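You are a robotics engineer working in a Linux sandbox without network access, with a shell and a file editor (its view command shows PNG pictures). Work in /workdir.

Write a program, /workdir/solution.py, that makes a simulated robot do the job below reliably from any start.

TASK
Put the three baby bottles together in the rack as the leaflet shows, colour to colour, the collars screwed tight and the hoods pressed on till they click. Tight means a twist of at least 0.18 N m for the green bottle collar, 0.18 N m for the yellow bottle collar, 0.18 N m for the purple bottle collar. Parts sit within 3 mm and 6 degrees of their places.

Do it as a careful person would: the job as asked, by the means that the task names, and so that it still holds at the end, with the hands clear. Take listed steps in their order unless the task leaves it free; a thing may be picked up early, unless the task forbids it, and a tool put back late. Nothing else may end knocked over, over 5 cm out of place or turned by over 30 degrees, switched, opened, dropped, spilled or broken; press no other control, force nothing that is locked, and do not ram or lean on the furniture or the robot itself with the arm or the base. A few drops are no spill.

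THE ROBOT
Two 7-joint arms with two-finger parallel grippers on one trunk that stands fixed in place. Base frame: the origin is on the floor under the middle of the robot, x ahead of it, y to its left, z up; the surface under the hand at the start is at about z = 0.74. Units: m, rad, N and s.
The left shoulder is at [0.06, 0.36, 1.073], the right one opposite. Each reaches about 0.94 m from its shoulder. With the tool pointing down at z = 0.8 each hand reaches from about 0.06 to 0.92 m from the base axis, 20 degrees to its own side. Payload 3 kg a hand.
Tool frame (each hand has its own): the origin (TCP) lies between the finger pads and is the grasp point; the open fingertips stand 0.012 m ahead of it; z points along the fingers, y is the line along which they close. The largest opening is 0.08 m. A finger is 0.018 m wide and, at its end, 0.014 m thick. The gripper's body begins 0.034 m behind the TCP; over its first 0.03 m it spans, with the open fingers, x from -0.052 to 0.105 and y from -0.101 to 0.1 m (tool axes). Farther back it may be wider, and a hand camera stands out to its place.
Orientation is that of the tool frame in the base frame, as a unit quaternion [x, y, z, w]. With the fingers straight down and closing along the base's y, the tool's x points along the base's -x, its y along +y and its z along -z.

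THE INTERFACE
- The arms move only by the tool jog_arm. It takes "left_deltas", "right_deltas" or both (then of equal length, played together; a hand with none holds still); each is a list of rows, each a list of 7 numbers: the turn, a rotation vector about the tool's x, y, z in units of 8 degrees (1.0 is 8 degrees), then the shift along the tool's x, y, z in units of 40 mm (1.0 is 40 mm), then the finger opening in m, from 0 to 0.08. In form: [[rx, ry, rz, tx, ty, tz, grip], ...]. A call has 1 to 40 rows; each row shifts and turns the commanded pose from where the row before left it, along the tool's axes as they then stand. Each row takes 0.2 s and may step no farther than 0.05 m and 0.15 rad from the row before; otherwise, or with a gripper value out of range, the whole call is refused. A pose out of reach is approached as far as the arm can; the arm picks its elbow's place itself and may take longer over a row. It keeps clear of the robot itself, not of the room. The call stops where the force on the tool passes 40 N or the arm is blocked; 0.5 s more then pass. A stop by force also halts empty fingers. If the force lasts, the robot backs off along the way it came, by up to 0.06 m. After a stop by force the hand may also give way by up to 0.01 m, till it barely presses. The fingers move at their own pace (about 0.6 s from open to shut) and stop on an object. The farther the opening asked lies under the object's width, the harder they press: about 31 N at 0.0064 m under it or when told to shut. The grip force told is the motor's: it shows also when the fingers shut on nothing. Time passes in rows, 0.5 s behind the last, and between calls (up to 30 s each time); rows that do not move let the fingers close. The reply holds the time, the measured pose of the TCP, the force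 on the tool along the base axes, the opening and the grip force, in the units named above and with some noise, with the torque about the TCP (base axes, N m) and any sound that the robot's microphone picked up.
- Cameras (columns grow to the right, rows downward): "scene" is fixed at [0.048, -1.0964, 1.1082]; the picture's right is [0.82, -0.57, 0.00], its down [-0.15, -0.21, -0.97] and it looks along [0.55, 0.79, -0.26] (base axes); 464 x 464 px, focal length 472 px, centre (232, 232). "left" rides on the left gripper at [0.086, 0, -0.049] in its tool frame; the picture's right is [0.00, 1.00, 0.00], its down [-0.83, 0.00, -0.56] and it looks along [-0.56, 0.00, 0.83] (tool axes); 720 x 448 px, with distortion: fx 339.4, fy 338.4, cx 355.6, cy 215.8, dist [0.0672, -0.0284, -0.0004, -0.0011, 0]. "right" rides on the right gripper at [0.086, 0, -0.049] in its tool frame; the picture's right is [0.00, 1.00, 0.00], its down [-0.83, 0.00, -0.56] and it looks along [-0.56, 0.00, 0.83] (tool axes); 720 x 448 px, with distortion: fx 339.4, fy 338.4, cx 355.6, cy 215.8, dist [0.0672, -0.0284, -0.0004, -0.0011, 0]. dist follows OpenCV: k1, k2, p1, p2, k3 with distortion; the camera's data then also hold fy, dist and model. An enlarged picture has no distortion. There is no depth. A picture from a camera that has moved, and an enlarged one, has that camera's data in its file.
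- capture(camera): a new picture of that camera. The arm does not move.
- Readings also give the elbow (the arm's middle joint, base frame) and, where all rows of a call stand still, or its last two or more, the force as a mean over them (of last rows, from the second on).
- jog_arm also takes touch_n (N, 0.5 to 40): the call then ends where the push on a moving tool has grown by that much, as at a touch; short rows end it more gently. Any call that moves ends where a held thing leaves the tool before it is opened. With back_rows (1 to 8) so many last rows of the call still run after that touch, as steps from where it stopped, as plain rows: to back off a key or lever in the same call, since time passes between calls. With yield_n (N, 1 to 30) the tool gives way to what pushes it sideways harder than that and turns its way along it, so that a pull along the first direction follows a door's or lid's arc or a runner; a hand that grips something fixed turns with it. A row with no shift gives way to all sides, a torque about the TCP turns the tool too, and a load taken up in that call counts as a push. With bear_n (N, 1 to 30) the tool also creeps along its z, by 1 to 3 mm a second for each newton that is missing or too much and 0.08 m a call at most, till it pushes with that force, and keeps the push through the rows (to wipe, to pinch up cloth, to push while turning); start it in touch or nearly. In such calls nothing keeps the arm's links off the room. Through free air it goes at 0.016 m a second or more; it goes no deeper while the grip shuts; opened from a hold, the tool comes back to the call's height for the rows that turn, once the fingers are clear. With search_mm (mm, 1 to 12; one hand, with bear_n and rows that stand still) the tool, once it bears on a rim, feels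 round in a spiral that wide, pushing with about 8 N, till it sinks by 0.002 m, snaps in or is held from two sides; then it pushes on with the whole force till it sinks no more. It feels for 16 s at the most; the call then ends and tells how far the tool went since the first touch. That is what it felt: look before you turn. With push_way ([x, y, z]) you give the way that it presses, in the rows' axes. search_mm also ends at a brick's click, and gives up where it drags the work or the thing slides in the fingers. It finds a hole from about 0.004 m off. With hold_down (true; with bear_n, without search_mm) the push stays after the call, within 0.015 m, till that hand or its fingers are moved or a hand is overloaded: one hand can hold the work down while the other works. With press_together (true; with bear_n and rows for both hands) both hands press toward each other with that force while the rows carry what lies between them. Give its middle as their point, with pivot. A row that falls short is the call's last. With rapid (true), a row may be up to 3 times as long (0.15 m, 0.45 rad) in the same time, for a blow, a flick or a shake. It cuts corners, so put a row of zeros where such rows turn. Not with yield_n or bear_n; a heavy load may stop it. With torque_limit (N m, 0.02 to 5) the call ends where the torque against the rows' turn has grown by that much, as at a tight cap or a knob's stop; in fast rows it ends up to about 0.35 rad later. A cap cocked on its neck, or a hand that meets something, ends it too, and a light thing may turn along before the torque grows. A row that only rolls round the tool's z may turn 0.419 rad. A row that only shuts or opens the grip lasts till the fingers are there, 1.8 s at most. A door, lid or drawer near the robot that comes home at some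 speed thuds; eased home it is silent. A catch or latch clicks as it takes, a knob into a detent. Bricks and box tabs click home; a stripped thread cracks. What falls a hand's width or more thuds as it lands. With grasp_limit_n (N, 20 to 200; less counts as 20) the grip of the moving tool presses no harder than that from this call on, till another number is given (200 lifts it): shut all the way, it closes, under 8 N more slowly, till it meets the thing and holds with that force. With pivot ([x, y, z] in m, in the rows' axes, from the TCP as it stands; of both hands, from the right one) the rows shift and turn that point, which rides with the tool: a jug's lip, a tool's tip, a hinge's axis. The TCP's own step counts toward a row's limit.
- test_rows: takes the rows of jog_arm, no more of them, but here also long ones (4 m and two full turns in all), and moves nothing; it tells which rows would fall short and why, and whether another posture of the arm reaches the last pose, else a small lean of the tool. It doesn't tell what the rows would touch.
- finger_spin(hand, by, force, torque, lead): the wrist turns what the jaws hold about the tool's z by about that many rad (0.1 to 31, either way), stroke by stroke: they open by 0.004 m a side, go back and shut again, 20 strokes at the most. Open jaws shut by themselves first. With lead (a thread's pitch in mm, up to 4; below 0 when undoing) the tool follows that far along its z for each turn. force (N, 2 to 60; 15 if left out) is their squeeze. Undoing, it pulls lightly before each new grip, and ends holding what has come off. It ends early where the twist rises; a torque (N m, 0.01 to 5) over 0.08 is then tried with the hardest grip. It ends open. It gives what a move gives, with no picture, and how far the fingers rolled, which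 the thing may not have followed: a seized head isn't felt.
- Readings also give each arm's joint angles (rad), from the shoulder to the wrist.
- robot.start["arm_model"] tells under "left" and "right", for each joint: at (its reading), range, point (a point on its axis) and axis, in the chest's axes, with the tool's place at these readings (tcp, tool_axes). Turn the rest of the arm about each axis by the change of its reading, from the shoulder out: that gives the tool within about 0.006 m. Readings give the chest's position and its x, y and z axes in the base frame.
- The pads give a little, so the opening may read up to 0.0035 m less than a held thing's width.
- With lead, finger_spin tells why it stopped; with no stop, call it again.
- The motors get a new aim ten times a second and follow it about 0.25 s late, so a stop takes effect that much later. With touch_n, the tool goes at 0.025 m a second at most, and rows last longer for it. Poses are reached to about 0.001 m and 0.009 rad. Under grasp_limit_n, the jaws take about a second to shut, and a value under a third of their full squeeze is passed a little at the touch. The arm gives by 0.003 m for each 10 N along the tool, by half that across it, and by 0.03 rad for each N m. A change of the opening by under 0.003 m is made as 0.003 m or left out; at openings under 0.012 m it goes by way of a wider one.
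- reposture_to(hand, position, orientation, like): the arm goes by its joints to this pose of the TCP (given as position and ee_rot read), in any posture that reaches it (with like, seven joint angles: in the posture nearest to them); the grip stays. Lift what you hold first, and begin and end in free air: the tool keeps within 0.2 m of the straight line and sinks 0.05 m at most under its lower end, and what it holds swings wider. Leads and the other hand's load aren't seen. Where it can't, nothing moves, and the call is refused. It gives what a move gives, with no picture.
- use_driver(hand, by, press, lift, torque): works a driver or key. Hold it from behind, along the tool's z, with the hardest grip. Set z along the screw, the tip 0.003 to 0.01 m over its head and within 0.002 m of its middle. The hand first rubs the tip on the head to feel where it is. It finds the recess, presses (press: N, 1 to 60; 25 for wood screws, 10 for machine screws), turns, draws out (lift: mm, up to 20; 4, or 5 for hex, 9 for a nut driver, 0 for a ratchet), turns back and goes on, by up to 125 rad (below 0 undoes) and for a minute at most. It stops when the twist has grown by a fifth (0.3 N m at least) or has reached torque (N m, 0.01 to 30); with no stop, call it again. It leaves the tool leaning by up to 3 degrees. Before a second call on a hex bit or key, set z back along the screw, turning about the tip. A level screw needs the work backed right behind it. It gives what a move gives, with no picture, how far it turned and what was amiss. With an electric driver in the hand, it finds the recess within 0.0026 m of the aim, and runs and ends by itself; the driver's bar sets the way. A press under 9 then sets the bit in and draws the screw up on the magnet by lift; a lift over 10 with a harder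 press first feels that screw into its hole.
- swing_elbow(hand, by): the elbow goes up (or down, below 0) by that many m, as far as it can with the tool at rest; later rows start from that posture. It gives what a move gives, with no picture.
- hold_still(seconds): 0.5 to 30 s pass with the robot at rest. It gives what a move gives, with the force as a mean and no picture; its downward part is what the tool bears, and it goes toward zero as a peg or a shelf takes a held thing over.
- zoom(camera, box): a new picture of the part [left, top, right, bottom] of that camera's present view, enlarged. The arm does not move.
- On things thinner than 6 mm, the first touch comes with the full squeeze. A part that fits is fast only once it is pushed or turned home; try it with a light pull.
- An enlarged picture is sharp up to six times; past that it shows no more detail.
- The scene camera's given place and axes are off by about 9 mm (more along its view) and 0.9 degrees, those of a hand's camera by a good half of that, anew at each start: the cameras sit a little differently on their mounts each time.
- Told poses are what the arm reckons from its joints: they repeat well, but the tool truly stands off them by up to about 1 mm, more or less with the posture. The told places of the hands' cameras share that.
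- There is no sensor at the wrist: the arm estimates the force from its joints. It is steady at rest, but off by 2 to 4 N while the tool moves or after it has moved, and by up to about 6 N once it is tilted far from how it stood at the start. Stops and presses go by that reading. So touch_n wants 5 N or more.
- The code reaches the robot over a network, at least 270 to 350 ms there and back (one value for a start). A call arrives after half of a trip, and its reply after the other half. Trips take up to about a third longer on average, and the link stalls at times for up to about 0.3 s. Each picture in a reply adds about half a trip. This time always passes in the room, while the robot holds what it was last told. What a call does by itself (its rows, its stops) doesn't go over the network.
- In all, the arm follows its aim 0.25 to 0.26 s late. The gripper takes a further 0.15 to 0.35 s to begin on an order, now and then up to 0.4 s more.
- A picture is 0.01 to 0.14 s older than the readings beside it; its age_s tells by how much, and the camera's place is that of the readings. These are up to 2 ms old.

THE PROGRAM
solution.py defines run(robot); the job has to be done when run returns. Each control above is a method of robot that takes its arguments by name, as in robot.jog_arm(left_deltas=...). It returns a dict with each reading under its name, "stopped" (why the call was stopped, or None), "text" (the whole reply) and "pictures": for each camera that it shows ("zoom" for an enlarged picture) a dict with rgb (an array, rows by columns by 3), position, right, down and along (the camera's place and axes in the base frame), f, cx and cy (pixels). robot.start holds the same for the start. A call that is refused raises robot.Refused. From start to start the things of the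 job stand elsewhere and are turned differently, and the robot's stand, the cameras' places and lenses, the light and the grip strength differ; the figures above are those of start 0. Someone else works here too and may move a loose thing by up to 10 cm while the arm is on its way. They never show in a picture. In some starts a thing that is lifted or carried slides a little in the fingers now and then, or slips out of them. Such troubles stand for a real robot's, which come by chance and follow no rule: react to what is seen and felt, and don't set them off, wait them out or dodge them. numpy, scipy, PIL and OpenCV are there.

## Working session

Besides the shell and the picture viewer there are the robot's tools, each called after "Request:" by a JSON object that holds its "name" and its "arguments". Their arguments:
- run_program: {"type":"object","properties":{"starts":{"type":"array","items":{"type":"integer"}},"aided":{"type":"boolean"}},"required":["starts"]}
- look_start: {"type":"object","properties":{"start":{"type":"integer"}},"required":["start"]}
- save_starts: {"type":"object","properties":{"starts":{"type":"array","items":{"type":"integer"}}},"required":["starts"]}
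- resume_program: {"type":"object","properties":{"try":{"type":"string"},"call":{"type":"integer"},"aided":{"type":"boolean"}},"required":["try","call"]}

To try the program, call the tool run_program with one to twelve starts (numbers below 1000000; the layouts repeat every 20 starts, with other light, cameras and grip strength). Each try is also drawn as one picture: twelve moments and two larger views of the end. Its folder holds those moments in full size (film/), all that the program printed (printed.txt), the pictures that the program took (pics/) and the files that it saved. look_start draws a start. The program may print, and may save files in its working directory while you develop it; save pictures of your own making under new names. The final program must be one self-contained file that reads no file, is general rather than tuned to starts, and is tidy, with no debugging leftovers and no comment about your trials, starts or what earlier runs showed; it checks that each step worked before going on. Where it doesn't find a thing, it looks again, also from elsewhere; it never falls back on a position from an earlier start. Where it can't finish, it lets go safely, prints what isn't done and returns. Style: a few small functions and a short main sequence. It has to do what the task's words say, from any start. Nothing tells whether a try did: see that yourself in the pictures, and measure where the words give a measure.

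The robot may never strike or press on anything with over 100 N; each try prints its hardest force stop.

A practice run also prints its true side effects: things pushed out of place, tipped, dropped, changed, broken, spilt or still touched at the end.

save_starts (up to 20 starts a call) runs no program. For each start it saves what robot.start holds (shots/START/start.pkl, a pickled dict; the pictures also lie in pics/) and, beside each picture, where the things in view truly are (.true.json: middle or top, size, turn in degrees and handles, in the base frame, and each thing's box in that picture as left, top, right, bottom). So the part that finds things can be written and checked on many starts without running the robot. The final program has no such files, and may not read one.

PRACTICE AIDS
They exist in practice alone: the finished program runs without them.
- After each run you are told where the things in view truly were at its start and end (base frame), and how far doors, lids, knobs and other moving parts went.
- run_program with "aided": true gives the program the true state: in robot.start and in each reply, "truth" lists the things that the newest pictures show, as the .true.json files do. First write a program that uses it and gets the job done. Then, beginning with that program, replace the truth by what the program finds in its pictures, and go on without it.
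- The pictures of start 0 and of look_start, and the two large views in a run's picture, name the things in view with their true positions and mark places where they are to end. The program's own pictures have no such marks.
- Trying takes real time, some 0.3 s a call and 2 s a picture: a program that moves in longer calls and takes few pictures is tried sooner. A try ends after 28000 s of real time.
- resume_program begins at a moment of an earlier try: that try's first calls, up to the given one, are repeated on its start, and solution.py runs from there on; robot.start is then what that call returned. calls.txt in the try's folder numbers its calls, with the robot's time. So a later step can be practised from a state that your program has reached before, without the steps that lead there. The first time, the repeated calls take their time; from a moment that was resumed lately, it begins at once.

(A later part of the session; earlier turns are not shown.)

```bash
cd /workdir
grep -v "  test" runs/035_start103/log.txt | grep -n "purple hood" | head -12 | cut -c1-200; grep -v "  test" runs/035_start103/log.txt | grep -B3 -A3 -m1 "hold of the purple" | cut -c1-200;  grep -v "  test" runs/035_start105/log.txt | sed -n '/^\[74[0-9]/,/^\[79[0-9]/p' | head -24 | cut -c1-200; grep -h "stroke" runs/035_start103/log.txt | tail -1 | cut -c1-100
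```

```text
165:[697 1268s] follow purple hood [ 328.4 -469.4  764. ] sup 0.78 seen 0.99 pic 697 
166:[700 1272s] picked purple hood  right [ 328.9 -469.1  808.7] [-89.8   0.2  -0.2] slant 0 open 66 cost 0.5 w 66.2
167:[704 1278s] PRINT Trouble: the jaws didn't get hold of the purple hood
168:[714 1299s] follow purple hood [ 327.4 -469.7  764. ] sup 0.90 seen 0.99 pic 714 
169:[717 1303s] picked purple hood  right [ 327.8 -469.2  810.1] [-0.  -0.1  0. ] slant 0 open 66 cost 1.1 w 66.4
170:[721 1309s] PRINT Trouble: the jaws didn't get hold of the purple hood
171:[731 1328s] follow purple hood [ 327.8 -469.1  764. ] sup 0.79 seen 0.99 pic 731 
172:[734 1332s] picked purple hood  right [ 327.  -469.4  810.5] [-67.6   0.2  -0.3] slant 0 open 66 cost 2.6 w 65.0
173:[738 1337s] PRINT Trouble: the jaws didn't get hold of the purple hood
174:[748 1358s] follow purple hood [ 327.4 -470.   764. ] sup 0.91 seen 0.99 pic 748 
175:[751 1363s] picked purple hood  right [ 327.4 -470.4  809.7] [22.5  0.1 -0.2] slant 0 open 66 cost 3.3 w 66.4
176:[755 1368s] PRINT Trouble: the jaws didn't get hold of the purple hood
[677 1252s] inspect yellow hood off [-0.5 -0.2 -0. ] sup 0.36 seen 0.99 pic 677 err [-1.4  0.  -0. ] tilt 0.0/0
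[697 1268s] follow purple hood [ 328.4 -469.4  764. ] sup 0.78 seen 0.99 pic 697 
[700 1272s] picked purple hood  right [ 328.9 -469.1  808.7] [-89.8   0.2  -0.2] slant 0 open 66 cost 0.5 w 66.2
[704 1278s] PRINT Trouble: the jaws didn't get hold of the purple hood
[714 1299s] follow purple hood [ 327.4 -469.7  764. ] sup 0.90 seen 0.99 pic 714 
[717 1303s] picked purple hood  right [ 327.8 -469.2  810.1] [-0.  -0.1  0. ] slant 0 open 66 cost 1.1 w 66.4
[721 1309s] PRINT Trouble: the jaws didn't get hold of the purple hood
[741 1326s] follow yellow hood [ 457.1 -524.4  764. ] sup 0.88 seen 0.99 pic 741 err [-0.9  0.6  0. ] tilt 0.0/0
[745 1334s] picked yellow hood  right [ 457.4 -524.9  765.4] [-30.    0.2   0.1] slant 0 open 66 cost 0.3 w 45.4
[748 1338s]   STOP stopped in row 10 (right hand): the held thing left the tool ['heard: thud'] {} [0.5707, -0.2338, 0.9339] [1.6, 1.0, -1.5] 0.0396
[748 1338s] PRINT Trouble: the yellow hood left the fingers
[760 1364s] follow yellow hood [ 430.3 -220.4  778.9] sup 0.82 seen 0.99 pic 760 err [-1.7  1.6 14.9] tilt 6.8/180
[764 1372s] picked yellow hood ASKEW right [ 430.4 -220.6  780.6] [-55.2   6.5   1.3] slant 0 open 66 cost 0.5 w 44.9
[768 1379s]   STOP stopped in row 3 (right hand): touch [] {'touch_n': 6} [0.4809, -0.0397, 0.7814] [-2.6, 0.3, -2.8] 0.0447
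[768 1379s] passed yellow hood ASKEW right [480.9 -39.7 781.4] [-0.2 -0.  -0. ] slant -0 open 66 cost 0.5 w 44.7
[773 1384s] follow yellow hood [484.  -40.8 764. ] sup 0.40 seen 0.99 pic 773 err [7.  0.2 0. ] tilt 0.0/180
[785 1414s] follow yellow hood [478.7 -40.5 762.7] sup 0.87 seen 0.99 pic 785 err [ 1.7  0.5 -1.3] tilt 177.3/180
[785 1414s] PRINT Trouble: something is in the way of the yellow hood
[789 1425s] follow yellow hood [476.8 -40.  762.5] sup 0.83 seen 0.99 pic 789 err [-0.2  1.  -1.5] tilt 176.2/180
[789 1425s] PRINT Trouble: something is in the way of the yellow hood
[795 1438s] follow yellow hood [479.5 -41.5 761.7] sup 0.79 seen 0.99 pic 795 err [ 2.5 -0.5 -2.3] tilt 174.7/180
[612 1147s] stroke purple turned 84 [66. 53. 45. 55. 49. 67. 36.] left 0.0 [ 590.7 -324.8  874.2] [-
```

```bash
cd /workdir; ./mk.sh; wc -l src/*.py; cat src/10_head.py src/20_shapes.py src/30_views.py
```

```text
1628 solution.py
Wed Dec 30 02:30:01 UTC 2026
   52 src/10_head.py
   84 src/20_shapes.py
  169 src/30_views.py
  174 src/40_find.py
  175 src/50_arm.py
  220 src/60_plan.py
  192 src/70_job.py
  401 src/80_steps.py
   88 src/90_main.py
 1555 total
"""Assemble three baby bottles in their rack, in the order of the leaflet.

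The hand cameras find every part by its colour and outline. The hand nearer to
the rack does all the fitting; the other one passes over what is out of its reach.
Lengths are in m and angles in rad, except in the drawings, which are in mm.
"""
import heapq
from collections import Counter
from contextlib import suppress
from dataclasses import dataclass, field, replace
from functools import cache
from itertools import permutations, product

import cv2
import numpy as np
from scipy.ndimage import gaussian_filter1d, maximum_filter1d
from scipy.spatial.transform import Rotation

MM, DEG = 0.001, np.pi / 180
TABLE = 0.74
COLOURS = ("green", "yellow", "purple")


# ---------------------------------------------------------------- geometry

def shift(x=0.0, y=0.0, z=0.0):
    pose = np.eye(4)
    pose[:3, 3] = x, y, z
    return pose


def turn(x=0.0, y=0.0, z=0.0):
    pose = np.eye(4)
    pose[:3, :3] = Rotation.from_rotvec([x, y, z]).as_matrix()
    return pose


def moved(pose, points):
    return np.asarray(points) @ pose[:3, :3].T + pose[:3, 3]


def heading(vector):
    return np.arctan2(vector[1], vector[0])


def wrapped(angle, period=2 * np.pi):
    return (angle + period / 2) % period - period / 2


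def ramp(value, zero, one):
    return np.clip((value - zero) / (one - zero), 0, 1)


# ---------------------------------------------------------------- drawings (mm)
# A shape is a list of (paint, convex pieces); paint None is the thing's own colour.
# A piece of four corners is a patch, seen only from the side where they run anticlockwise.

def round_piece(*circles, sides=32, y=0.0):
    """Convex body of revolution through (radius, height) circles."""
    angles = np.linspace(0, 2 * np.pi, sides, endpoint=False)
    return np.array([[r * np.cos(a), y + r * np.sin(a), z] for r, z in circles for a in angles]) * MM


def box(xs, ys, zs):
    return np.array(list(product(xs, ys, zs))) * MM


def sectors(corners, count):
    """Pieces that sweep the (radius, height) corners once round the axis."""
    step = 2 * np.pi / count
    return [np.array([[r * np.cos(a), r * np.sin(a), z]
                      for a, order in ((k * step, -1), (k * step + step, 1)) for r, z in corners[::order]]) * MM
            for k in range(count)]


def handle_ring():
    legs = [[(25, 44), (25, 49.5), (37.7, 44), (40.2, 49.5)], [(37.7, 44), (40.2, 49.5), (44.5, 39), (50.5, 41)],
            [(44.5, 41), (50.5, 41), (46.3, 24.5), (52.3, 24.5)], [(46.3, 24.5), (52.3, 24.5), (44, 0), (50, 0)]]
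    return sectors([(19, 44), (26, 44), (26, 50), (19, 50)], 24) + [
        np.array([[side * x, y, z] for x, z in leg for y in (-10, 10)]) * MM for leg in legs for side in (-1, 1)]


HOLES = (-125, 0, 125)
SHAPES = {
    "bottle": [(None, sectors([(28.1, 66.2), (28.1, 82)], 32)),
               ("clear", [round_piece((25, 0), (28, 3), (28, 86), (22, 98)), round_piece((18, 98), (18, 118))])],
    "ring": [(None, handle_ring())],
    "straw": [(None, [round_piece((3.5, 0), (3.5, 60)), round_piece((3.5, 59.5), (15.2, 73.5), (15.2, 85.5)),
                      round_piece((18.3, 85.5), (18.3, 87.5)), round_piece((6, 87.5), (6, 99))])],
    "teat": [(None, [round_piece((18.3, 0), (18.3, 2)), round_piece((14.4, 2), (14.4, 12), (5.6, 23)),
                     round_piece((5, 23), (6, 33), (4.5, 36.5), (1, 38))])],
    "collar": [(None, [round_piece((24, 0), (24, 12)), round_piece((21.5, 12), (21.5, 19), (20.5, 20))])],
    "hood": [(None, [round_piece((23.7, 0), (22.9, 35.3), (11.9, 48))])],
    "rack": [("wood", [box((-53.5, 42.5), (-180, 180), (0, 30))]),
             ("hole", [round_piece((28.8, 30), y=y) for y in HOLES])],
    "stand": [("white", [box((-28, 28), (-80, 80), (0, 40))])],
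    "leaflet": [("print", [np.vstack([box((x, x + 3), (-210, 210), (x * 1.73,)) for x in (foot, foot + 15)])
                           for foot in range(0, 150, 15)])],
}
SHAPES["seated straw"] = [(None, SHAPES["straw"][0][1][2:])]
SHAPES["capped teat"] = [(None, [round_piece((14.4, 4), (14.4, 12), (5.6, 23)), SHAPES["teat"][0][1][2]])]
SHAPES["tags"] = [(None, [box((x - 13, x + 13), (y - 30, y + 30), (5, 31)) for x in (-43, 32) for y in HOLES])]
MIDDLE = {"bottle": 59, "ring": 25, "straw": 49.5, "teat": 19, "collar": 10, "hood": 24}
# Ways to rest on the table, as turns about the part's x and y in degrees.
RESTS = {"bottle": [(0, 0), (0, 90)], "ring": [(0, 0), (0, 180), (70, 0)], "straw": [(0, 80)],
         "teat": [(0, 0), (0, 112)], "collar": [(0, 0), (0, 180), (0, 90)], "hood": [(0, 0), (0, 92)]}


def finger_pieces(opening):
    """The two fingers in the tool frame."""
    section = [(0, 12), (0, -6), (14, 12), (27, -21), (27, -34), (11, -34)]
    return [np.array([[x, side * (opening / 2 / MM + y), z] for y, z in section for x in (-10, 10)]) * MM
            for side in (-1, 1)]


@dataclass(eq=False)
class Thing:
    kind: str
    colour: str = None
    pose: np.ndarray = field(default_factory=shift)
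    askew: bool = False  # it leans or lies on something other than the table

    def __str__(self):
        return f"{self.colour} {self.kind}"

    def corners(self):
        return moved(self.pose, np.vstack([piece for _, pieces in SHAPES[self.kind] for piece in pieces]))

    def middle(self):
        return moved(self.pose, [0, 0, MIDDLE.get(self.kind, 0) * MM])

    def top(self):
        return self.corners()[:, 2].max()

    def lean(self):
        return np.arccos(np.clip(self.pose[2, 2], -1, 1))

# ---------------------------------------------------------------- pictures

def paint_maps(rgb):
    """For each paint, how surely each pixel shows it (0 to 1)."""
    level = np.log(rgb + 8)
    red, blue = level[..., 0] - level[..., 1], level[..., 2] - level[..., 1]
    brown = (red > 0.08) & (red < 0.4) & (blue > -0.3) & (blue < -0.08)
    table = np.median(rgb[brown] if brown.mean() > 0.01 else rgb.reshape(-1, 3), axis=0) + 1
    warmth = (rgb[..., 1] - rgb[..., 2] - table[1] + table[2]) / table[1]
    maps = {"green": ramp(red, -0.03, -0.3) * ramp(blue, 0.05, -0.08),
            "yellow": ramp(blue, -0.45, -0.7) * ramp(red, -0.2, -0.05),
            "purple": ramp(blue, 0.1, 0.3) * ramp(red, -0.08, 0.04),
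            "blue": ramp(red, -0.05, -0.3) * ramp(blue, -0.06, 0.04),
            "wood": ramp(warmth, 0.02, 0.22),
            "clear": ramp(blue - red - np.log((table[2] + 8) / (table[0] + 8)), 0.04, 0.26)}
    maps["beige"] = maps["wood"] * (1 - maps["yellow"]) * ramp(red, -0.05, 0.03)
    maps["yellow"] = np.maximum(maps["yellow"], 0.38 * maps["beige"])  # glare makes yellow pale
    maps["white"] = ramp(blue - red, -0.25, -0.1) * ramp(rgb[..., 2] / table[2], 1.1, 1.6)
    maps["print"] = np.maximum.reduce([maps[name] for name in ("white", "wood", "green", "purple")])
    maps["hole"] = 1 - maps["wood"]
    return {name: image.astype(np.float32) for name, image in maps.items()}


class View:
    """One undistorted picture of a hand camera. `eye.pose` is how that camera sits on its mount."""

    def __init__(self, picture, eye, tool, opening):
        self.eye, self.f, self.centre = eye, picture["f"], np.array([picture["cx"], picture["cy"]]) - 0.5
        lens = np.array([[self.f, 0, self.centre[0]], [0, self.f, self.centre[1]], [0, 0, 1]])
        real = lens.copy()
        real[1, 1] = picture.get("fy", self.f)
        rgb = cv2.GaussianBlur(np.asarray(picture["rgb"], np.float32), (0, 0), 0.7)
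        self.shape = rgb.shape[:2]
        grid = cv2.initUndistortRectifyMap(real, np.array(picture.get("dist", np.zeros(5)), float), None, lens,
                                           self.shape[::-1], cv2.CV_32FC1)
        rgb = cv2.remap(rgb, *grid, cv2.INTER_LINEAR, borderMode=cv2.BORDER_REPLICATE)
        self.paint, self.tones = paint_maps(rgb), rgb @ np.float32([[1, 0, 0.05], [-1, -1, 0.05], [0, 1, 0.05]])
        self.told = shift(*picture["position"])
        axes = np.column_stack([picture[name] for name in ("right", "down", "along")])
        self.told[:3, :3] = Rotation.from_matrix(axes).as_matrix()
        inside = cv2.remap(np.ones(self.shape, np.float32), *grid, cv2.INTER_LINEAR) > 0.99
        fingers = self.silhouette(finger_pieces(opening), tool)[0]
        self.open = (inside & (cv2.dilate(fingers, np.ones((eye.blur, eye.blur))) == 0)).astype(np.float32)

    def camera(self):
        return self.told @ self.eye.pose

    def project(self, points):
        """Pixels and depths of points of the base frame."""
        camera = self.camera()
        local = (points - camera[:3, 3]) @ camera[:3, :3]
        depth = local[..., 2]
        return self.centre + self.f * local[..., :2] / np.maximum(depth, 0.02)[..., None], depth

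    def point_at(self, pixel, height):
        """Where the ray through a pixel comes down to a height."""
        camera = self.camera()
        ray = camera[:3, :3] @ [*((pixel - self.centre) / self.f), 1]
        return camera[:3, 3] + ray * (height - camera[2, 3]) / min(ray[2], -0.05)

    @staticmethod
    def sample(image, pixels):
        pixels = pixels.astype(np.float32)
        return cv2.remap(image, pixels[..., 0], pixels[..., 1], cv2.INTER_LINEAR)

    def silhouette(self, pieces, pose):
        """Mask of some pieces, and the corners (base frame) round the outline of each."""
        points = moved(pose, np.vstack(pieces))
        pixels, depth = self.project(points)
        mask, loops, end = np.zeros(self.shape, np.uint8), [], 0
        for piece in pieces:
            start, end = end, end + len(piece)
            flat = pixels[start:end].astype(np.float32)
            if depth[start:end].min() < 0.02 or (len(piece) == 4 and cv2.contourArea(flat, oriented=True) > 0):
                continue
            hull = cv2.convexHull(flat, returnPoints=False)[:, 0]
            cv2.fillConvexPoly(mask, np.round(flat[hull] * 16).astype(np.int32), 1, shift=4)
            loops.append(points[start + hull])
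        return mask, loops

    def cover(self, thing, groups=slice(None)):
        return self.silhouette([p for _, pieces in SHAPES[thing.kind][groups] for p in pieces], thing.pose)[0]

    def hide(self, thing):
        self.open[cv2.dilate(self.cover(thing), np.ones((9, 9))) > 0] = 0

    def outline(self, pieces, pose):
        """Points about 3 pixels apart along the outline, with their pixels and outward normals."""
        mask, loops = self.silhouette(pieces, pose)
        if not mask.any():
            return np.zeros((0, 3)), np.zeros((0, 2)), np.zeros((0, 2))
        first, second = np.vstack(loops), np.vstack([np.roll(loop, -1, axis=0) for loop in loops])
        along = self.project(second)[0] - self.project(first)[0]
        length = np.linalg.norm(along, axis=1) + 1e-6
        ends = np.cumsum(length)
        marks = np.arange(1e-3, ends[-1], 3.0)
        edge = np.searchsorted(ends, marks)
        points = second[edge] + (first - second)[edge] * ((ends[edge] - marks) / length[edge])[:, None]
        pixels, normals = self.project(points)[0], along[edge, ::-1] * [1, -1] / length[edge, None]
        outer = self.sample(mask.astype(np.float32), (pixels + 2 * normals)[None])[0] < 0.4
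        return points[outer], pixels[outer], normals[outer]

    def edges(self, thing, reach, faint=True):
        """For the outline points in sight: point, normal, pixels out to the nearest edge and its strength.

        Also the share of the outline that is in sight. `faint` takes in the outline of clear plastic."""
        steps, found, total = np.arange(-reach - 3, reach + 3.01, 0.25), [np.zeros((0, 7))], 1
        for paint, pieces in (group for group in SHAPES[thing.kind] if faint or group[0] != "clear"):
            points, pixels, normals = self.outline(pieces, thing.pose)
            total += len(points)
            if len(points):
                lines = pixels[:, None] + steps[:, None] * normals[:, None]
                profile = self.sample(self.paint[paint or thing.colour], lines)
                drop = -gaussian_filter1d(profile, 4, order=1, mode="nearest")[:, 12:-12] * 11
                best = np.argmax(drop * (1 - 0.3 * (steps[12:-12] / reach) ** 2), axis=1)
                strength = ramp(drop[np.arange(len(best)), best], 0.08, 0.45)
                contrast = np.linalg.norm(gaussian_filter1d(self.sample(self.tones, lines), 3, 1, 1), axis=2)[:, 12:-12]
                best = np.argmax(contrast * (abs(np.arange(drop.shape[1]) - best[:, None]) <= 7), axis=1)
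                clear = self.sample(self.open, lines[:, 8:-8:4]).min(axis=1) > 0.99
                found.append(np.column_stack([points, normals, steps[12 + best], strength])[clear])
        found = np.vstack(found)
        return found[:, :3], found[:, 3:5], found[:, 5], found[:, 6], len(found) / total

    def support(self, thing):
        """Share of the outline in sight that lies on an edge, and the share that is in sight."""
        _, _, offset, strength, seen = self.edges(thing, 3)
        return (np.mean(strength * ramp(abs(offset), 2.5, 1.25)) if seen else 0.0), seen


@dataclass(eq=False)
class Eye:
    pose: np.ndarray = field(default_factory=shift)
    blur: int = 41  # pixels by which the fingers may show off their drawing


def fit(views, unknowns, reaches=(8, 5, 3, 2)):
    """Move things and camera mounts until the outlines lie on the edges of the pictures.

    unknowns maps each to (frame, spread): it may shift along and turn about the axes
    of that frame by about the six spreads. The frame of a mount is the camera's own."""
    slot = {item: slice(6 * k, 6 * k + 6) for k, item in enumerate(unknowns)}
    spread = np.concatenate([spread for _, spread in unknowns.values()])
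    begin, change = {item: item.pose for item in unknowns}, np.zeros(len(spread))

    def leverage(frame, points, pull):
        return np.hstack([pull @ frame[:3, :3], np.cross(points - frame[:3, 3], pull) @ frame[:3, :3]])

    for reach in np.repeat(reaches, 2):
        normal, right = np.eye(len(spread)), -change.copy()
        for view, thing in product(views, [item for item in unknowns if isinstance(item, Thing)]):
            points, normals, offset, strength, seen = view.edges(thing, reach, faint=False)
            camera, (pixels, depth) = view.camera(), view.project(points)
            slope = np.column_stack([normals * view.f, -np.sum(normals * (pixels - view.centre), axis=1)])
            pull = slope / depth[:, None] @ camera[:3, :3].T
            rows = np.zeros((len(points), len(spread)))
            rows[:, slot[thing]] = leverage(unknowns[thing][0], points, pull)
            if view.eye in slot:
                rows[:, slot[view.eye]] = -leverage(camera, points, pull)
            rows *= spread
            weighted = rows.T * (0.25 * ramp(seen, 0.15, 0.3) * strength / (1 + (2 * offset / reach) ** 2))
            normal += weighted @ rows
            right += weighted @ offset
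        change += np.linalg.solve(normal, right)
        for item, (frame, _) in unknowns.items():
            step = (change * spread)[slot[item]]
            step = shift(*step[:3]) @ turn(*step[3:])
            item.pose = begin[item] @ step if frame is None else frame @ step @ np.linalg.inv(frame) @ begin[item]
```

```bash
cd /workdir; cat src/40_find.py src/50_arm.py
```

```text
# ---------------------------------------------------------------- finding things

MOUNT_SPREAD = np.array([5 * MM, 5 * MM, 8 * MM] + [0.6 * DEG] * 3)
WORK_AREA = (0.2, -0.95), (1.05, 0.95)
# The plan by which each fixture is found: its height, front, back (None if hidden) and half length in mm.
FIXTURES = {"rack": (30, -53.5, 42.5, 180), "leaflet": (0, 0, None, 210), "stand": (40, -28, 28, 80)}
PARTS = [(kind, colour) for kind in ("bottle", "ring", "collar", "hood") for colour in COLOURS]
PARTS += [("straw", "blue"), ("teat", "beige")] * 3


def freedom(thing, doubt=0.01):
    """How a resting thing may be off its supposed pose, for fit()."""
    frame = shift(*thing.middle()) @ turn(z=heading(thing.pose[:3, 2]))
    if thing.askew:
        return frame, np.array([doubt / 3] * 3 + [6 * DEG] * 3)
    lying = abs(thing.pose[2, 2]) < 0.9
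    rocks, spins = lying and thing.kind in ("straw", "ring", "teat"), lying or thing.kind in ("ring", *FIXTURES)
    return frame, np.array([doubt, doubt, rocks * MM, 0, rocks * 2 * DEG, spins * 20 * DEG])


def find_fixture(kind, views, known):
    """Match a fixture to the plan that the pictures give at its height. All stand near the first one."""
    height, front, back, half = FIXTURES[kind]
    cell = 4
    xs, ys = (np.arange(low, high + 0.1, cell * MM) for low, high in zip(*WORK_AREA))
    grid = np.stack(np.meshgrid(xs, ys, TABLE + height * MM, indexing="ij"), axis=-1)[:, :, 0]
    count, total = np.zeros((2, *grid.shape[:2]), np.float32)
    for view in views:
        pixels, sight = view.project(grid)[0], view.open.copy()
        for thing in known:
            sight[view.cover(thing) > 0] = 0
        count += view.sample(sight, pixels)
        total += view.sample(sight * view.paint[SHAPES[kind][0][0]], pixels)
    near = np.linalg.norm(grid - known[0].middle(), axis=-1) < 0.5 if known else 1
    plan, matches, (x, y) = total / (count + 0.3), [], np.mgrid[-65:66, -65:66] * cell
    for yaw in np.arange(-90, 90, 3) * DEG:
        across, along = x * np.cos(yaw) + y * np.sin(yaw), y * np.cos(yaw) - x * np.sin(yaw)
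        beyond = np.maximum.reduce([front - across, across - (back or np.inf), abs(along) - half])
        band = (abs(beyond) < 25) & (across < (back or 25) + 25)
        inner, outer = band & (beyond < 0), band & (beyond > 0)
        match = near * cv2.filter2D(plan, -1, inner / inner.sum() - outer / outer.sum())
        best = np.unravel_index(match.argmax(), match.shape)
        matches.append((match[best], *grid[best][:2], yaw))
    score, x, y, yaw = max(matches)
    thing = Thing(kind, None, shift(x, y, TABLE) @ turn(z=yaw))
    fit(views, {thing: freedom(thing)}, (12, 8, 5))
    return thing, score


def either_way(rack):
    """The two poses of the rack that have the same outline."""
    return rack.pose, rack.pose @ shift(-11 * MM) @ turn(z=np.pi)


def blobs(view, paint, known):
    """Masks of the patches of one paint that no known thing accounts for. `known` starts with the rack and may grow."""
    mask = cv2.morphologyEx((view.paint[paint] * view.open > 0.5).astype(np.uint8), cv2.MORPH_OPEN, np.ones((3, 3)))
    tried, tags = np.zeros_like(mask), view.cover(replace(known[0], kind="tags"))
    while True:
        free = mask & ~tried
        for thing in known:
            if thing.colour == paint or paint == "beige" or thing.kind == "leaflet":
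                free &= ~cv2.dilate(view.cover(thing), np.ones((7, 7)))
        count, labels, stats, centres = cv2.connectedComponentsWithStats(free)
        for k in np.argsort(-stats[1:, cv2.CC_STAT_AREA]) + 1:
            place = view.point_at(centres[k], TABLE + 0.02)
            area = stats[k, cv2.CC_STAT_AREA] * (view.project(place)[1] / view.f / MM) ** 2
            if 250 < area < 9000 and np.all(place[:2] > WORK_AREA[0]) and np.all(place[:2] < WORK_AREA[1]):
                blob, before = (labels == k).astype(np.uint8), len(known)
                if np.mean(tags[blob > 0]) < 0.8:
                    yield blob
                if len(known) > before:
                    break
                tried |= blob
        else:
            return


def centroid(mask):
    moments = cv2.moments(mask, True)
    return np.array([moments["m10"], moments["m01"]]) / max(moments["m00"], 1)


def guess(kind, colour, rest, view, blob):
    """The part in one way of resting, placed and turned to cover a blob best; and how well it does."""
    thing = Thing(kind, colour, turn(rest[0] * DEG, rest[1] * DEG))
    thing.pose = shift(*-thing.middle()[:2], TABLE - thing.corners()[:, 2].min()) @ thing.pose
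    resting, aim, height, trials = thing.pose, centroid(blob), thing.middle()[2], []
    symmetric = rest in ((0, 0), (0, 180))
    place, sight = view.point_at(aim, height), view.open.astype(np.uint8)
    for yaw in np.arange(0, 180 if symmetric else 360, 15) * DEG if kind == "ring" or not symmetric else (0, 0):
        for again in (True, False):
            thing.pose = shift(*place[:2]) @ turn(z=yaw) @ resting
            mask = view.cover(thing, slice(1)) & sight
            if again and mask.any():
                place = place + view.point_at(aim, height) - view.point_at(centroid(mask), height)
        trials.append((cv2.countNonZero(mask & blob) / cv2.countNonZero(mask | blob), thing.pose))
    overlap, thing.pose = max(trials, key=lambda trial: trial[0])
    return thing, overlap


def tumbled(kind, colour, view, blob, views, count=1200):
    """Poses at any angle and height in which a part fills a blob and lies within its colour in all pictures."""
    random, pieces = np.random.default_rng(0), SHAPES[kind][0][1]
    marks = np.array([random.dirichlet(np.full(len(piece), 1 / len(piece))) @ piece for piece in (pieces * 48)[:48]])
    centre, marks = marks.mean(axis=0), marks - marks.mean(axis=0)
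    rim = random.choice(np.argwhere(blob > cv2.erode(blob, None))[:, ::-1], 30)
    turns = Rotation.random(count, random)
    places = np.array([view.point_at(pixel, TABLE + random.uniform(0, 0.14)) for pixel in random.choice(rim, count)])
    places -= turns.apply(random.choice(marks, count))
    gaps = [cv2.distanceTransform(np.uint8(seen.paint[colour] * seen.open < 0.4), cv2.DIST_L2, 3) for seen in views]
    for noise in np.geomspace(1, 0.1, 12):
        turns = Rotation.from_rotvec(random.normal(0, noise * 20 * DEG, (count, 3))) * turns
        places = places + random.normal(0, noise * 6 * MM, (count, 3))
        points = places[:, None] + marks @ turns.as_matrix().transpose(0, 2, 1)
        within = np.mean([seen.sample(np.exp(-gap / (12 * noise)), seen.project(points)[0]) * (points[..., 2] > TABLE)
                          for seen, gap in zip(views, gaps)], axis=(0, 2))
        pixels = view.project(points)[0] @ [1, 1j]
        filled = np.mean(ramp(abs(pixels[:, :, None] - rim @ [1, 1j]).min(axis=1), 25, 5), axis=1)
        best = np.argsort(-within * filled)[:count // 10].repeat(10)
        turns, places = turns[best], places[best]
    for k, flip in product((0, count // 4), (0, np.pi)):
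        yield shift(*places[k]) @ turn(*turns[k].as_rotvec()) @ turn(y=flip) @ shift(*-centre)


def agreement(thing, views):
    """How well the best three pictures bear out a thing's outline."""
    best = sorted((pair for pair in (view.support(thing) for view in views) if pair[1] > 0.4), key=np.prod)[-3:]
    return sum(map(np.prod, best)) / max(0.7, sum(seen for _, seen in best))


def absent(thing, views):
    """Whether the pictures show the place of a thing without its colour."""
    shares = []
    for view in views:
        mask = view.cover(thing, slice(1)) * view.open
        if mask.sum() > 60:
            shares.append(np.sum(mask * view.paint[thing.colour]) / mask.sum())
    return bool(shares) and max(shares) < 0.25


def identify(kinds, colour, blob, view, views, any_way):
    """The part that explains a blob best, and its agreement with the pictures."""
    def rated(thing):
        fit([view], {thing: freedom(thing)}, (6, 3))
        fit(views, {thing: freedom(thing)}, (5, 2))
        score, filled = agreement(thing, views), np.mean(cv2.dilate(view.cover(thing), None)[blob > 0])
        return score + filled - 0.1 * thing.askew, score, thing

    guesses = [guess(kind, colour, rest, view, blob) for kind in kinds for rest in RESTS[kind][:None if any_way else 1]]
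    found = [(0.0, 0.0, None)] + [rated(thing) for thing, overlap in guesses if overlap > 0.35]
    if any_way and max(rating[0] for rating in found) < 1.8:
        found += [rated(Thing(kind, colour, pose, askew=True))
                  for kind in kinds for pose in tumbled(kind, colour, view, blob, views)]
    if DEBUG and len(found)>1: print(colour, view.point_at(centroid(blob), TABLE+.02).round(3), [(t.kind, 'A'*t.askew, int(t.lean()/DEG), float(round(r, 2)), float(round(s, 2))) for r, s, t in sorted(found[1:], key=lambda p:-p[0])[:4]])
    return max(found, key=lambda rating: rating[0])[1:]


def find_parts(wanted, views, known, sure, any_way):
    """Look for the wanted (kind, colour) parts among what the known things don't account for."""
    wanted, things = list(wanted), list(known)
    for view, colour in product(views, sorted({colour for _, colour in wanted})):
        for blob in blobs(view, colour, things):
            if all(paint != colour for _, paint in wanted):
                break
            kinds = sorted({kind for kind, paint in (wanted if any_way else PARTS) if paint == colour})
            score, thing = identify(kinds, colour, blob, view, views, any_way)
            if score > sure and (thing.kind, colour) in wanted and all(
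                    np.linalg.norm(thing.middle() - other.middle()) > 0.008 for other in things):
                things.append(thing)
                wanted.remove((thing.kind, colour))
    return things[len(known):]
DEBUG=0


# ---------------------------------------------------------------- the arms
# A stance is (x, y, z, yaw, tilt, bank) of the tool. With the angles at 0 the fingers point down and the
# camera is on the robot's side. Tilt swings the fingers away from the camera; bank lifts one of them.

UP = np.array([0, 0, 1.0, 0, 0, 0])
HIGH = TABLE + 0.38  # above everything on the table
WIDE_OPEN = 0.08


class Trouble(Exception):
    """A step didn't work as it should."""


class Dropped(Trouble):
    """A held part left the fingers."""


class FellShort(Trouble):
    """An arm didn't get all the way."""


def stance_at(place, yaw, tilt=0.0):
    return np.array([*place, yaw, tilt, 0])


def tool_pose(stance):
    pose = shift(*stance[:3])
    pose[:3, :3] = Rotation.from_euler("ZXY", [stance[3], stance[5], np.pi - stance[4]]).as_matrix()
    return pose


def stance_of(tool, near_yaw=0.0):
    yaw = near_yaw + wrapped(heading(tool[:3, 1]) - np.pi / 2 - near_yaw)
    return np.array([*tool[:3, 3], yaw, np.arctan2(-tool[2, 0], -tool[2, 2]), np.arcsin(tool[2, 1])])


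class Arm:
    def __init__(self, robot, name):
        self.robot, self.name, self.side = robot, name, 1 if name == "left" else -1
        model = robot.start["arm_model"][name]
        self.shoulder, self.roll_range = np.add(robot.start["chest position"], model["point"][0]), model["range"][6]
        self.home = stance_at((0.36, self.side * 0.58, HIGH), 0)
        self.reply, self.opening, self.eye = robot.start, WIDE_OPEN, Eye()
        self.hold, self.clicked = None, False

    def read(self, what):
        return np.array(self.reply[f"{self.name}_{what}"])

    def grips(self):
        return self.read("gripper_width") > 0.003 and self.read("gripper_force") > 1.5

    def tool(self):
        return shift(*self.read("position")) @ turn(*Rotation.from_quat(self.read("ee_rot")).as_rotvec())

    def stance(self):
        tool = self.tool()
        return stance_of(tool, heading(tool[:3, 3] - self.shoulder) + self.side * self.read("joint angles")[6])

    def yaw_range(self, position):
        """Between which yaws the wrist can roll with the tool at a position."""
        rolls = np.sort(self.side * np.array(self.roll_range)) + [0.2, -0.2]
        return heading(position[:3] - self.shoulder) + rolls

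    def strain(self, stance):
        """How awkward a stance is by the arm's stretch and sweep and the wrist's roll and bend; infinite out of reach."""
        tool = tool_pose(stance)
        flange = moved(tool, [0, 0, -0.207]) - self.shoulder
        across = flange - flange @ tool[:3, 2] * tool[:3, 2]
        wrist = flange - 0.088 * across / np.linalg.norm(across)
        span, bearing = np.linalg.norm(wrist), heading(flange)
        low, high = self.yaw_range(flange + self.shoulder)
        if not (0.2 < span < 0.715 and low < stance[3] < high):
            return np.inf
        forearm = np.arccos((span ** 2 + 0.0476) / (0.786 * span)) - np.arcsin(wrist[2] / span) + 12 * DEG
        bend = np.arctan2(-tool[2, 2], tool[:2, 2] @ [np.cos(bearing), np.sin(bearing)]) - forearm
        return (30 * max(0, span - 0.69, 0.225 - span) + 2 * max(0, -self.side * bearing - 0.7)
                + 0.15 * abs(stance[3] - bearing) + 8 * max(0, -18 * DEG - bend))

    def rows(self, stances, step, spin):
        tool, last, rows = self.tool(), self.stance(), []
        for goal in stances:
            change = goal - last
            count = int(np.ceil(max(np.linalg.norm(change[:3]) / step, np.linalg.norm(change[3:]) / spin, 1)))
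            for share in np.arange(1, count + 1) / count:
                after = tool_pose(last + share * change)
                row = np.linalg.inv(tool) @ after
                rows.append([*Rotation.from_matrix(row[:3, :3]).as_rotvec() / (8 * DEG), *row[:3, 3] / 0.04])
                tool = after
            last = goal
        return rows

    def deltas(self, rows):
        return {f"{self.name}_deltas": [[*map(float, row), float(self.opening)] for row in rows]}

    def reaches(self, *stances):
        return "fall short" not in self.robot.test_rows(**self.deltas(self.rows(stances, 0.2, 0.6)))["text"]

    def jog(self, rows, **options):
        """Play rows; tells whether they ran to their end."""
        for first in range(0, len(rows), 40):
            self.reply = self.robot.jog_arm(**self.deltas(rows[first:first + 40]), **options)
            self.clicked |= "snap" in self.reply["text"]
            if self.hold:
                self.hold.part.pose = self.tool() @ self.hold.grip
                if not self.grips():
                    raise Dropped(f"the {self.hold.part} left the fingers")
            if self.reply["stopped"]:
                return False
        return True

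    def move(self, *stances):
        """Go through stances in free air."""
        for _ in range(3):
            if not self.jog(self.rows(stances, 0.048, 0.125)):
                raise Trouble(f"the {self.name} arm was stopped: {self.reply['stopped']}")
            error = self.stance() - stances[-1]
            if np.linalg.norm(error[:3]) < 3 * MM and np.linalg.norm(error[3:]) < DEG:
                return
            stances = stances[-1:]
        raise FellShort(f"the {self.name} arm fell short")

    def slide(self, steps, **options):
        """Shift the tool by some short vectors of the base frame, one to a row."""
        return self.jog([[0, 0, 0, *step / 0.04] for step in steps @ self.tool()[:3, :3]], **options)

    def nudge(self, vector, step=0.02, **options):
        count = int(np.ceil(max(np.linalg.norm(vector) / step, 1)))
        return self.slide(np.tile(vector, (count, 1)) / count, **options)

    def roll(self, angle, step=0.4, **options):
        """Turn the tool about its own axis, clockwise as seen from above."""
        count = int(np.ceil(max(abs(angle) / step, 1)))
        return self.jog([[0, 0, angle / count / (8 * DEG), 0, 0, 0]] * count, **options)

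    def wait(self, rows=1, **options):
        return self.jog([[0] * 6] * rows, **options)

    def ease_off(self):
        """Rise until the tool no longer pushes down."""
        for _ in range(5):
            push = self.read("ft_force")[2]
            if push > 4:
                self.nudge([0, 0, push / 2800])

    def shut(self, opening=0.0, squeeze=200):
        """Close the jaws; tells how wide they stay on something, in mm."""
        if opening:
            self.open(opening + 7 * MM)
        self.opening = opening
        if not self.wait(grasp_limit_n=squeeze):
            self.wait()
        return self.grips() * float(self.read("gripper_width")) / MM

    def open(self, opening):
        self.hold, self.opening = None, opening
        self.wait()

    def release(self, opening, dip=0.0):
        """Open the jaws without dragging a part that a fingertip rests on. A dip frees a rim from the pads' ribs."""
        with suppress(Dropped):
            self.ease_off()
        self.open(min(opening, self.read("gripper_width") + 6 * MM))
        self.slide(np.outer([-dip, 0, dip + 4 * MM], [0, 0, 1]))
        self.open(opening)

    def let_go(self, opening, dip=0.0):
        """Open the jaws and draw them away, first along the fingers."""
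        self.release(opening, dip)
        self.slide(np.array([-0.013 * self.tool()[:3, 2]] * 2 + [[0, 0, 0.013]] * 2))

    def look(self):
        picture = self.robot.capture(camera=self.name)["pictures"][self.name]
        return View(picture, self.eye, self.tool(), float(self.read("gripper_width")))
```

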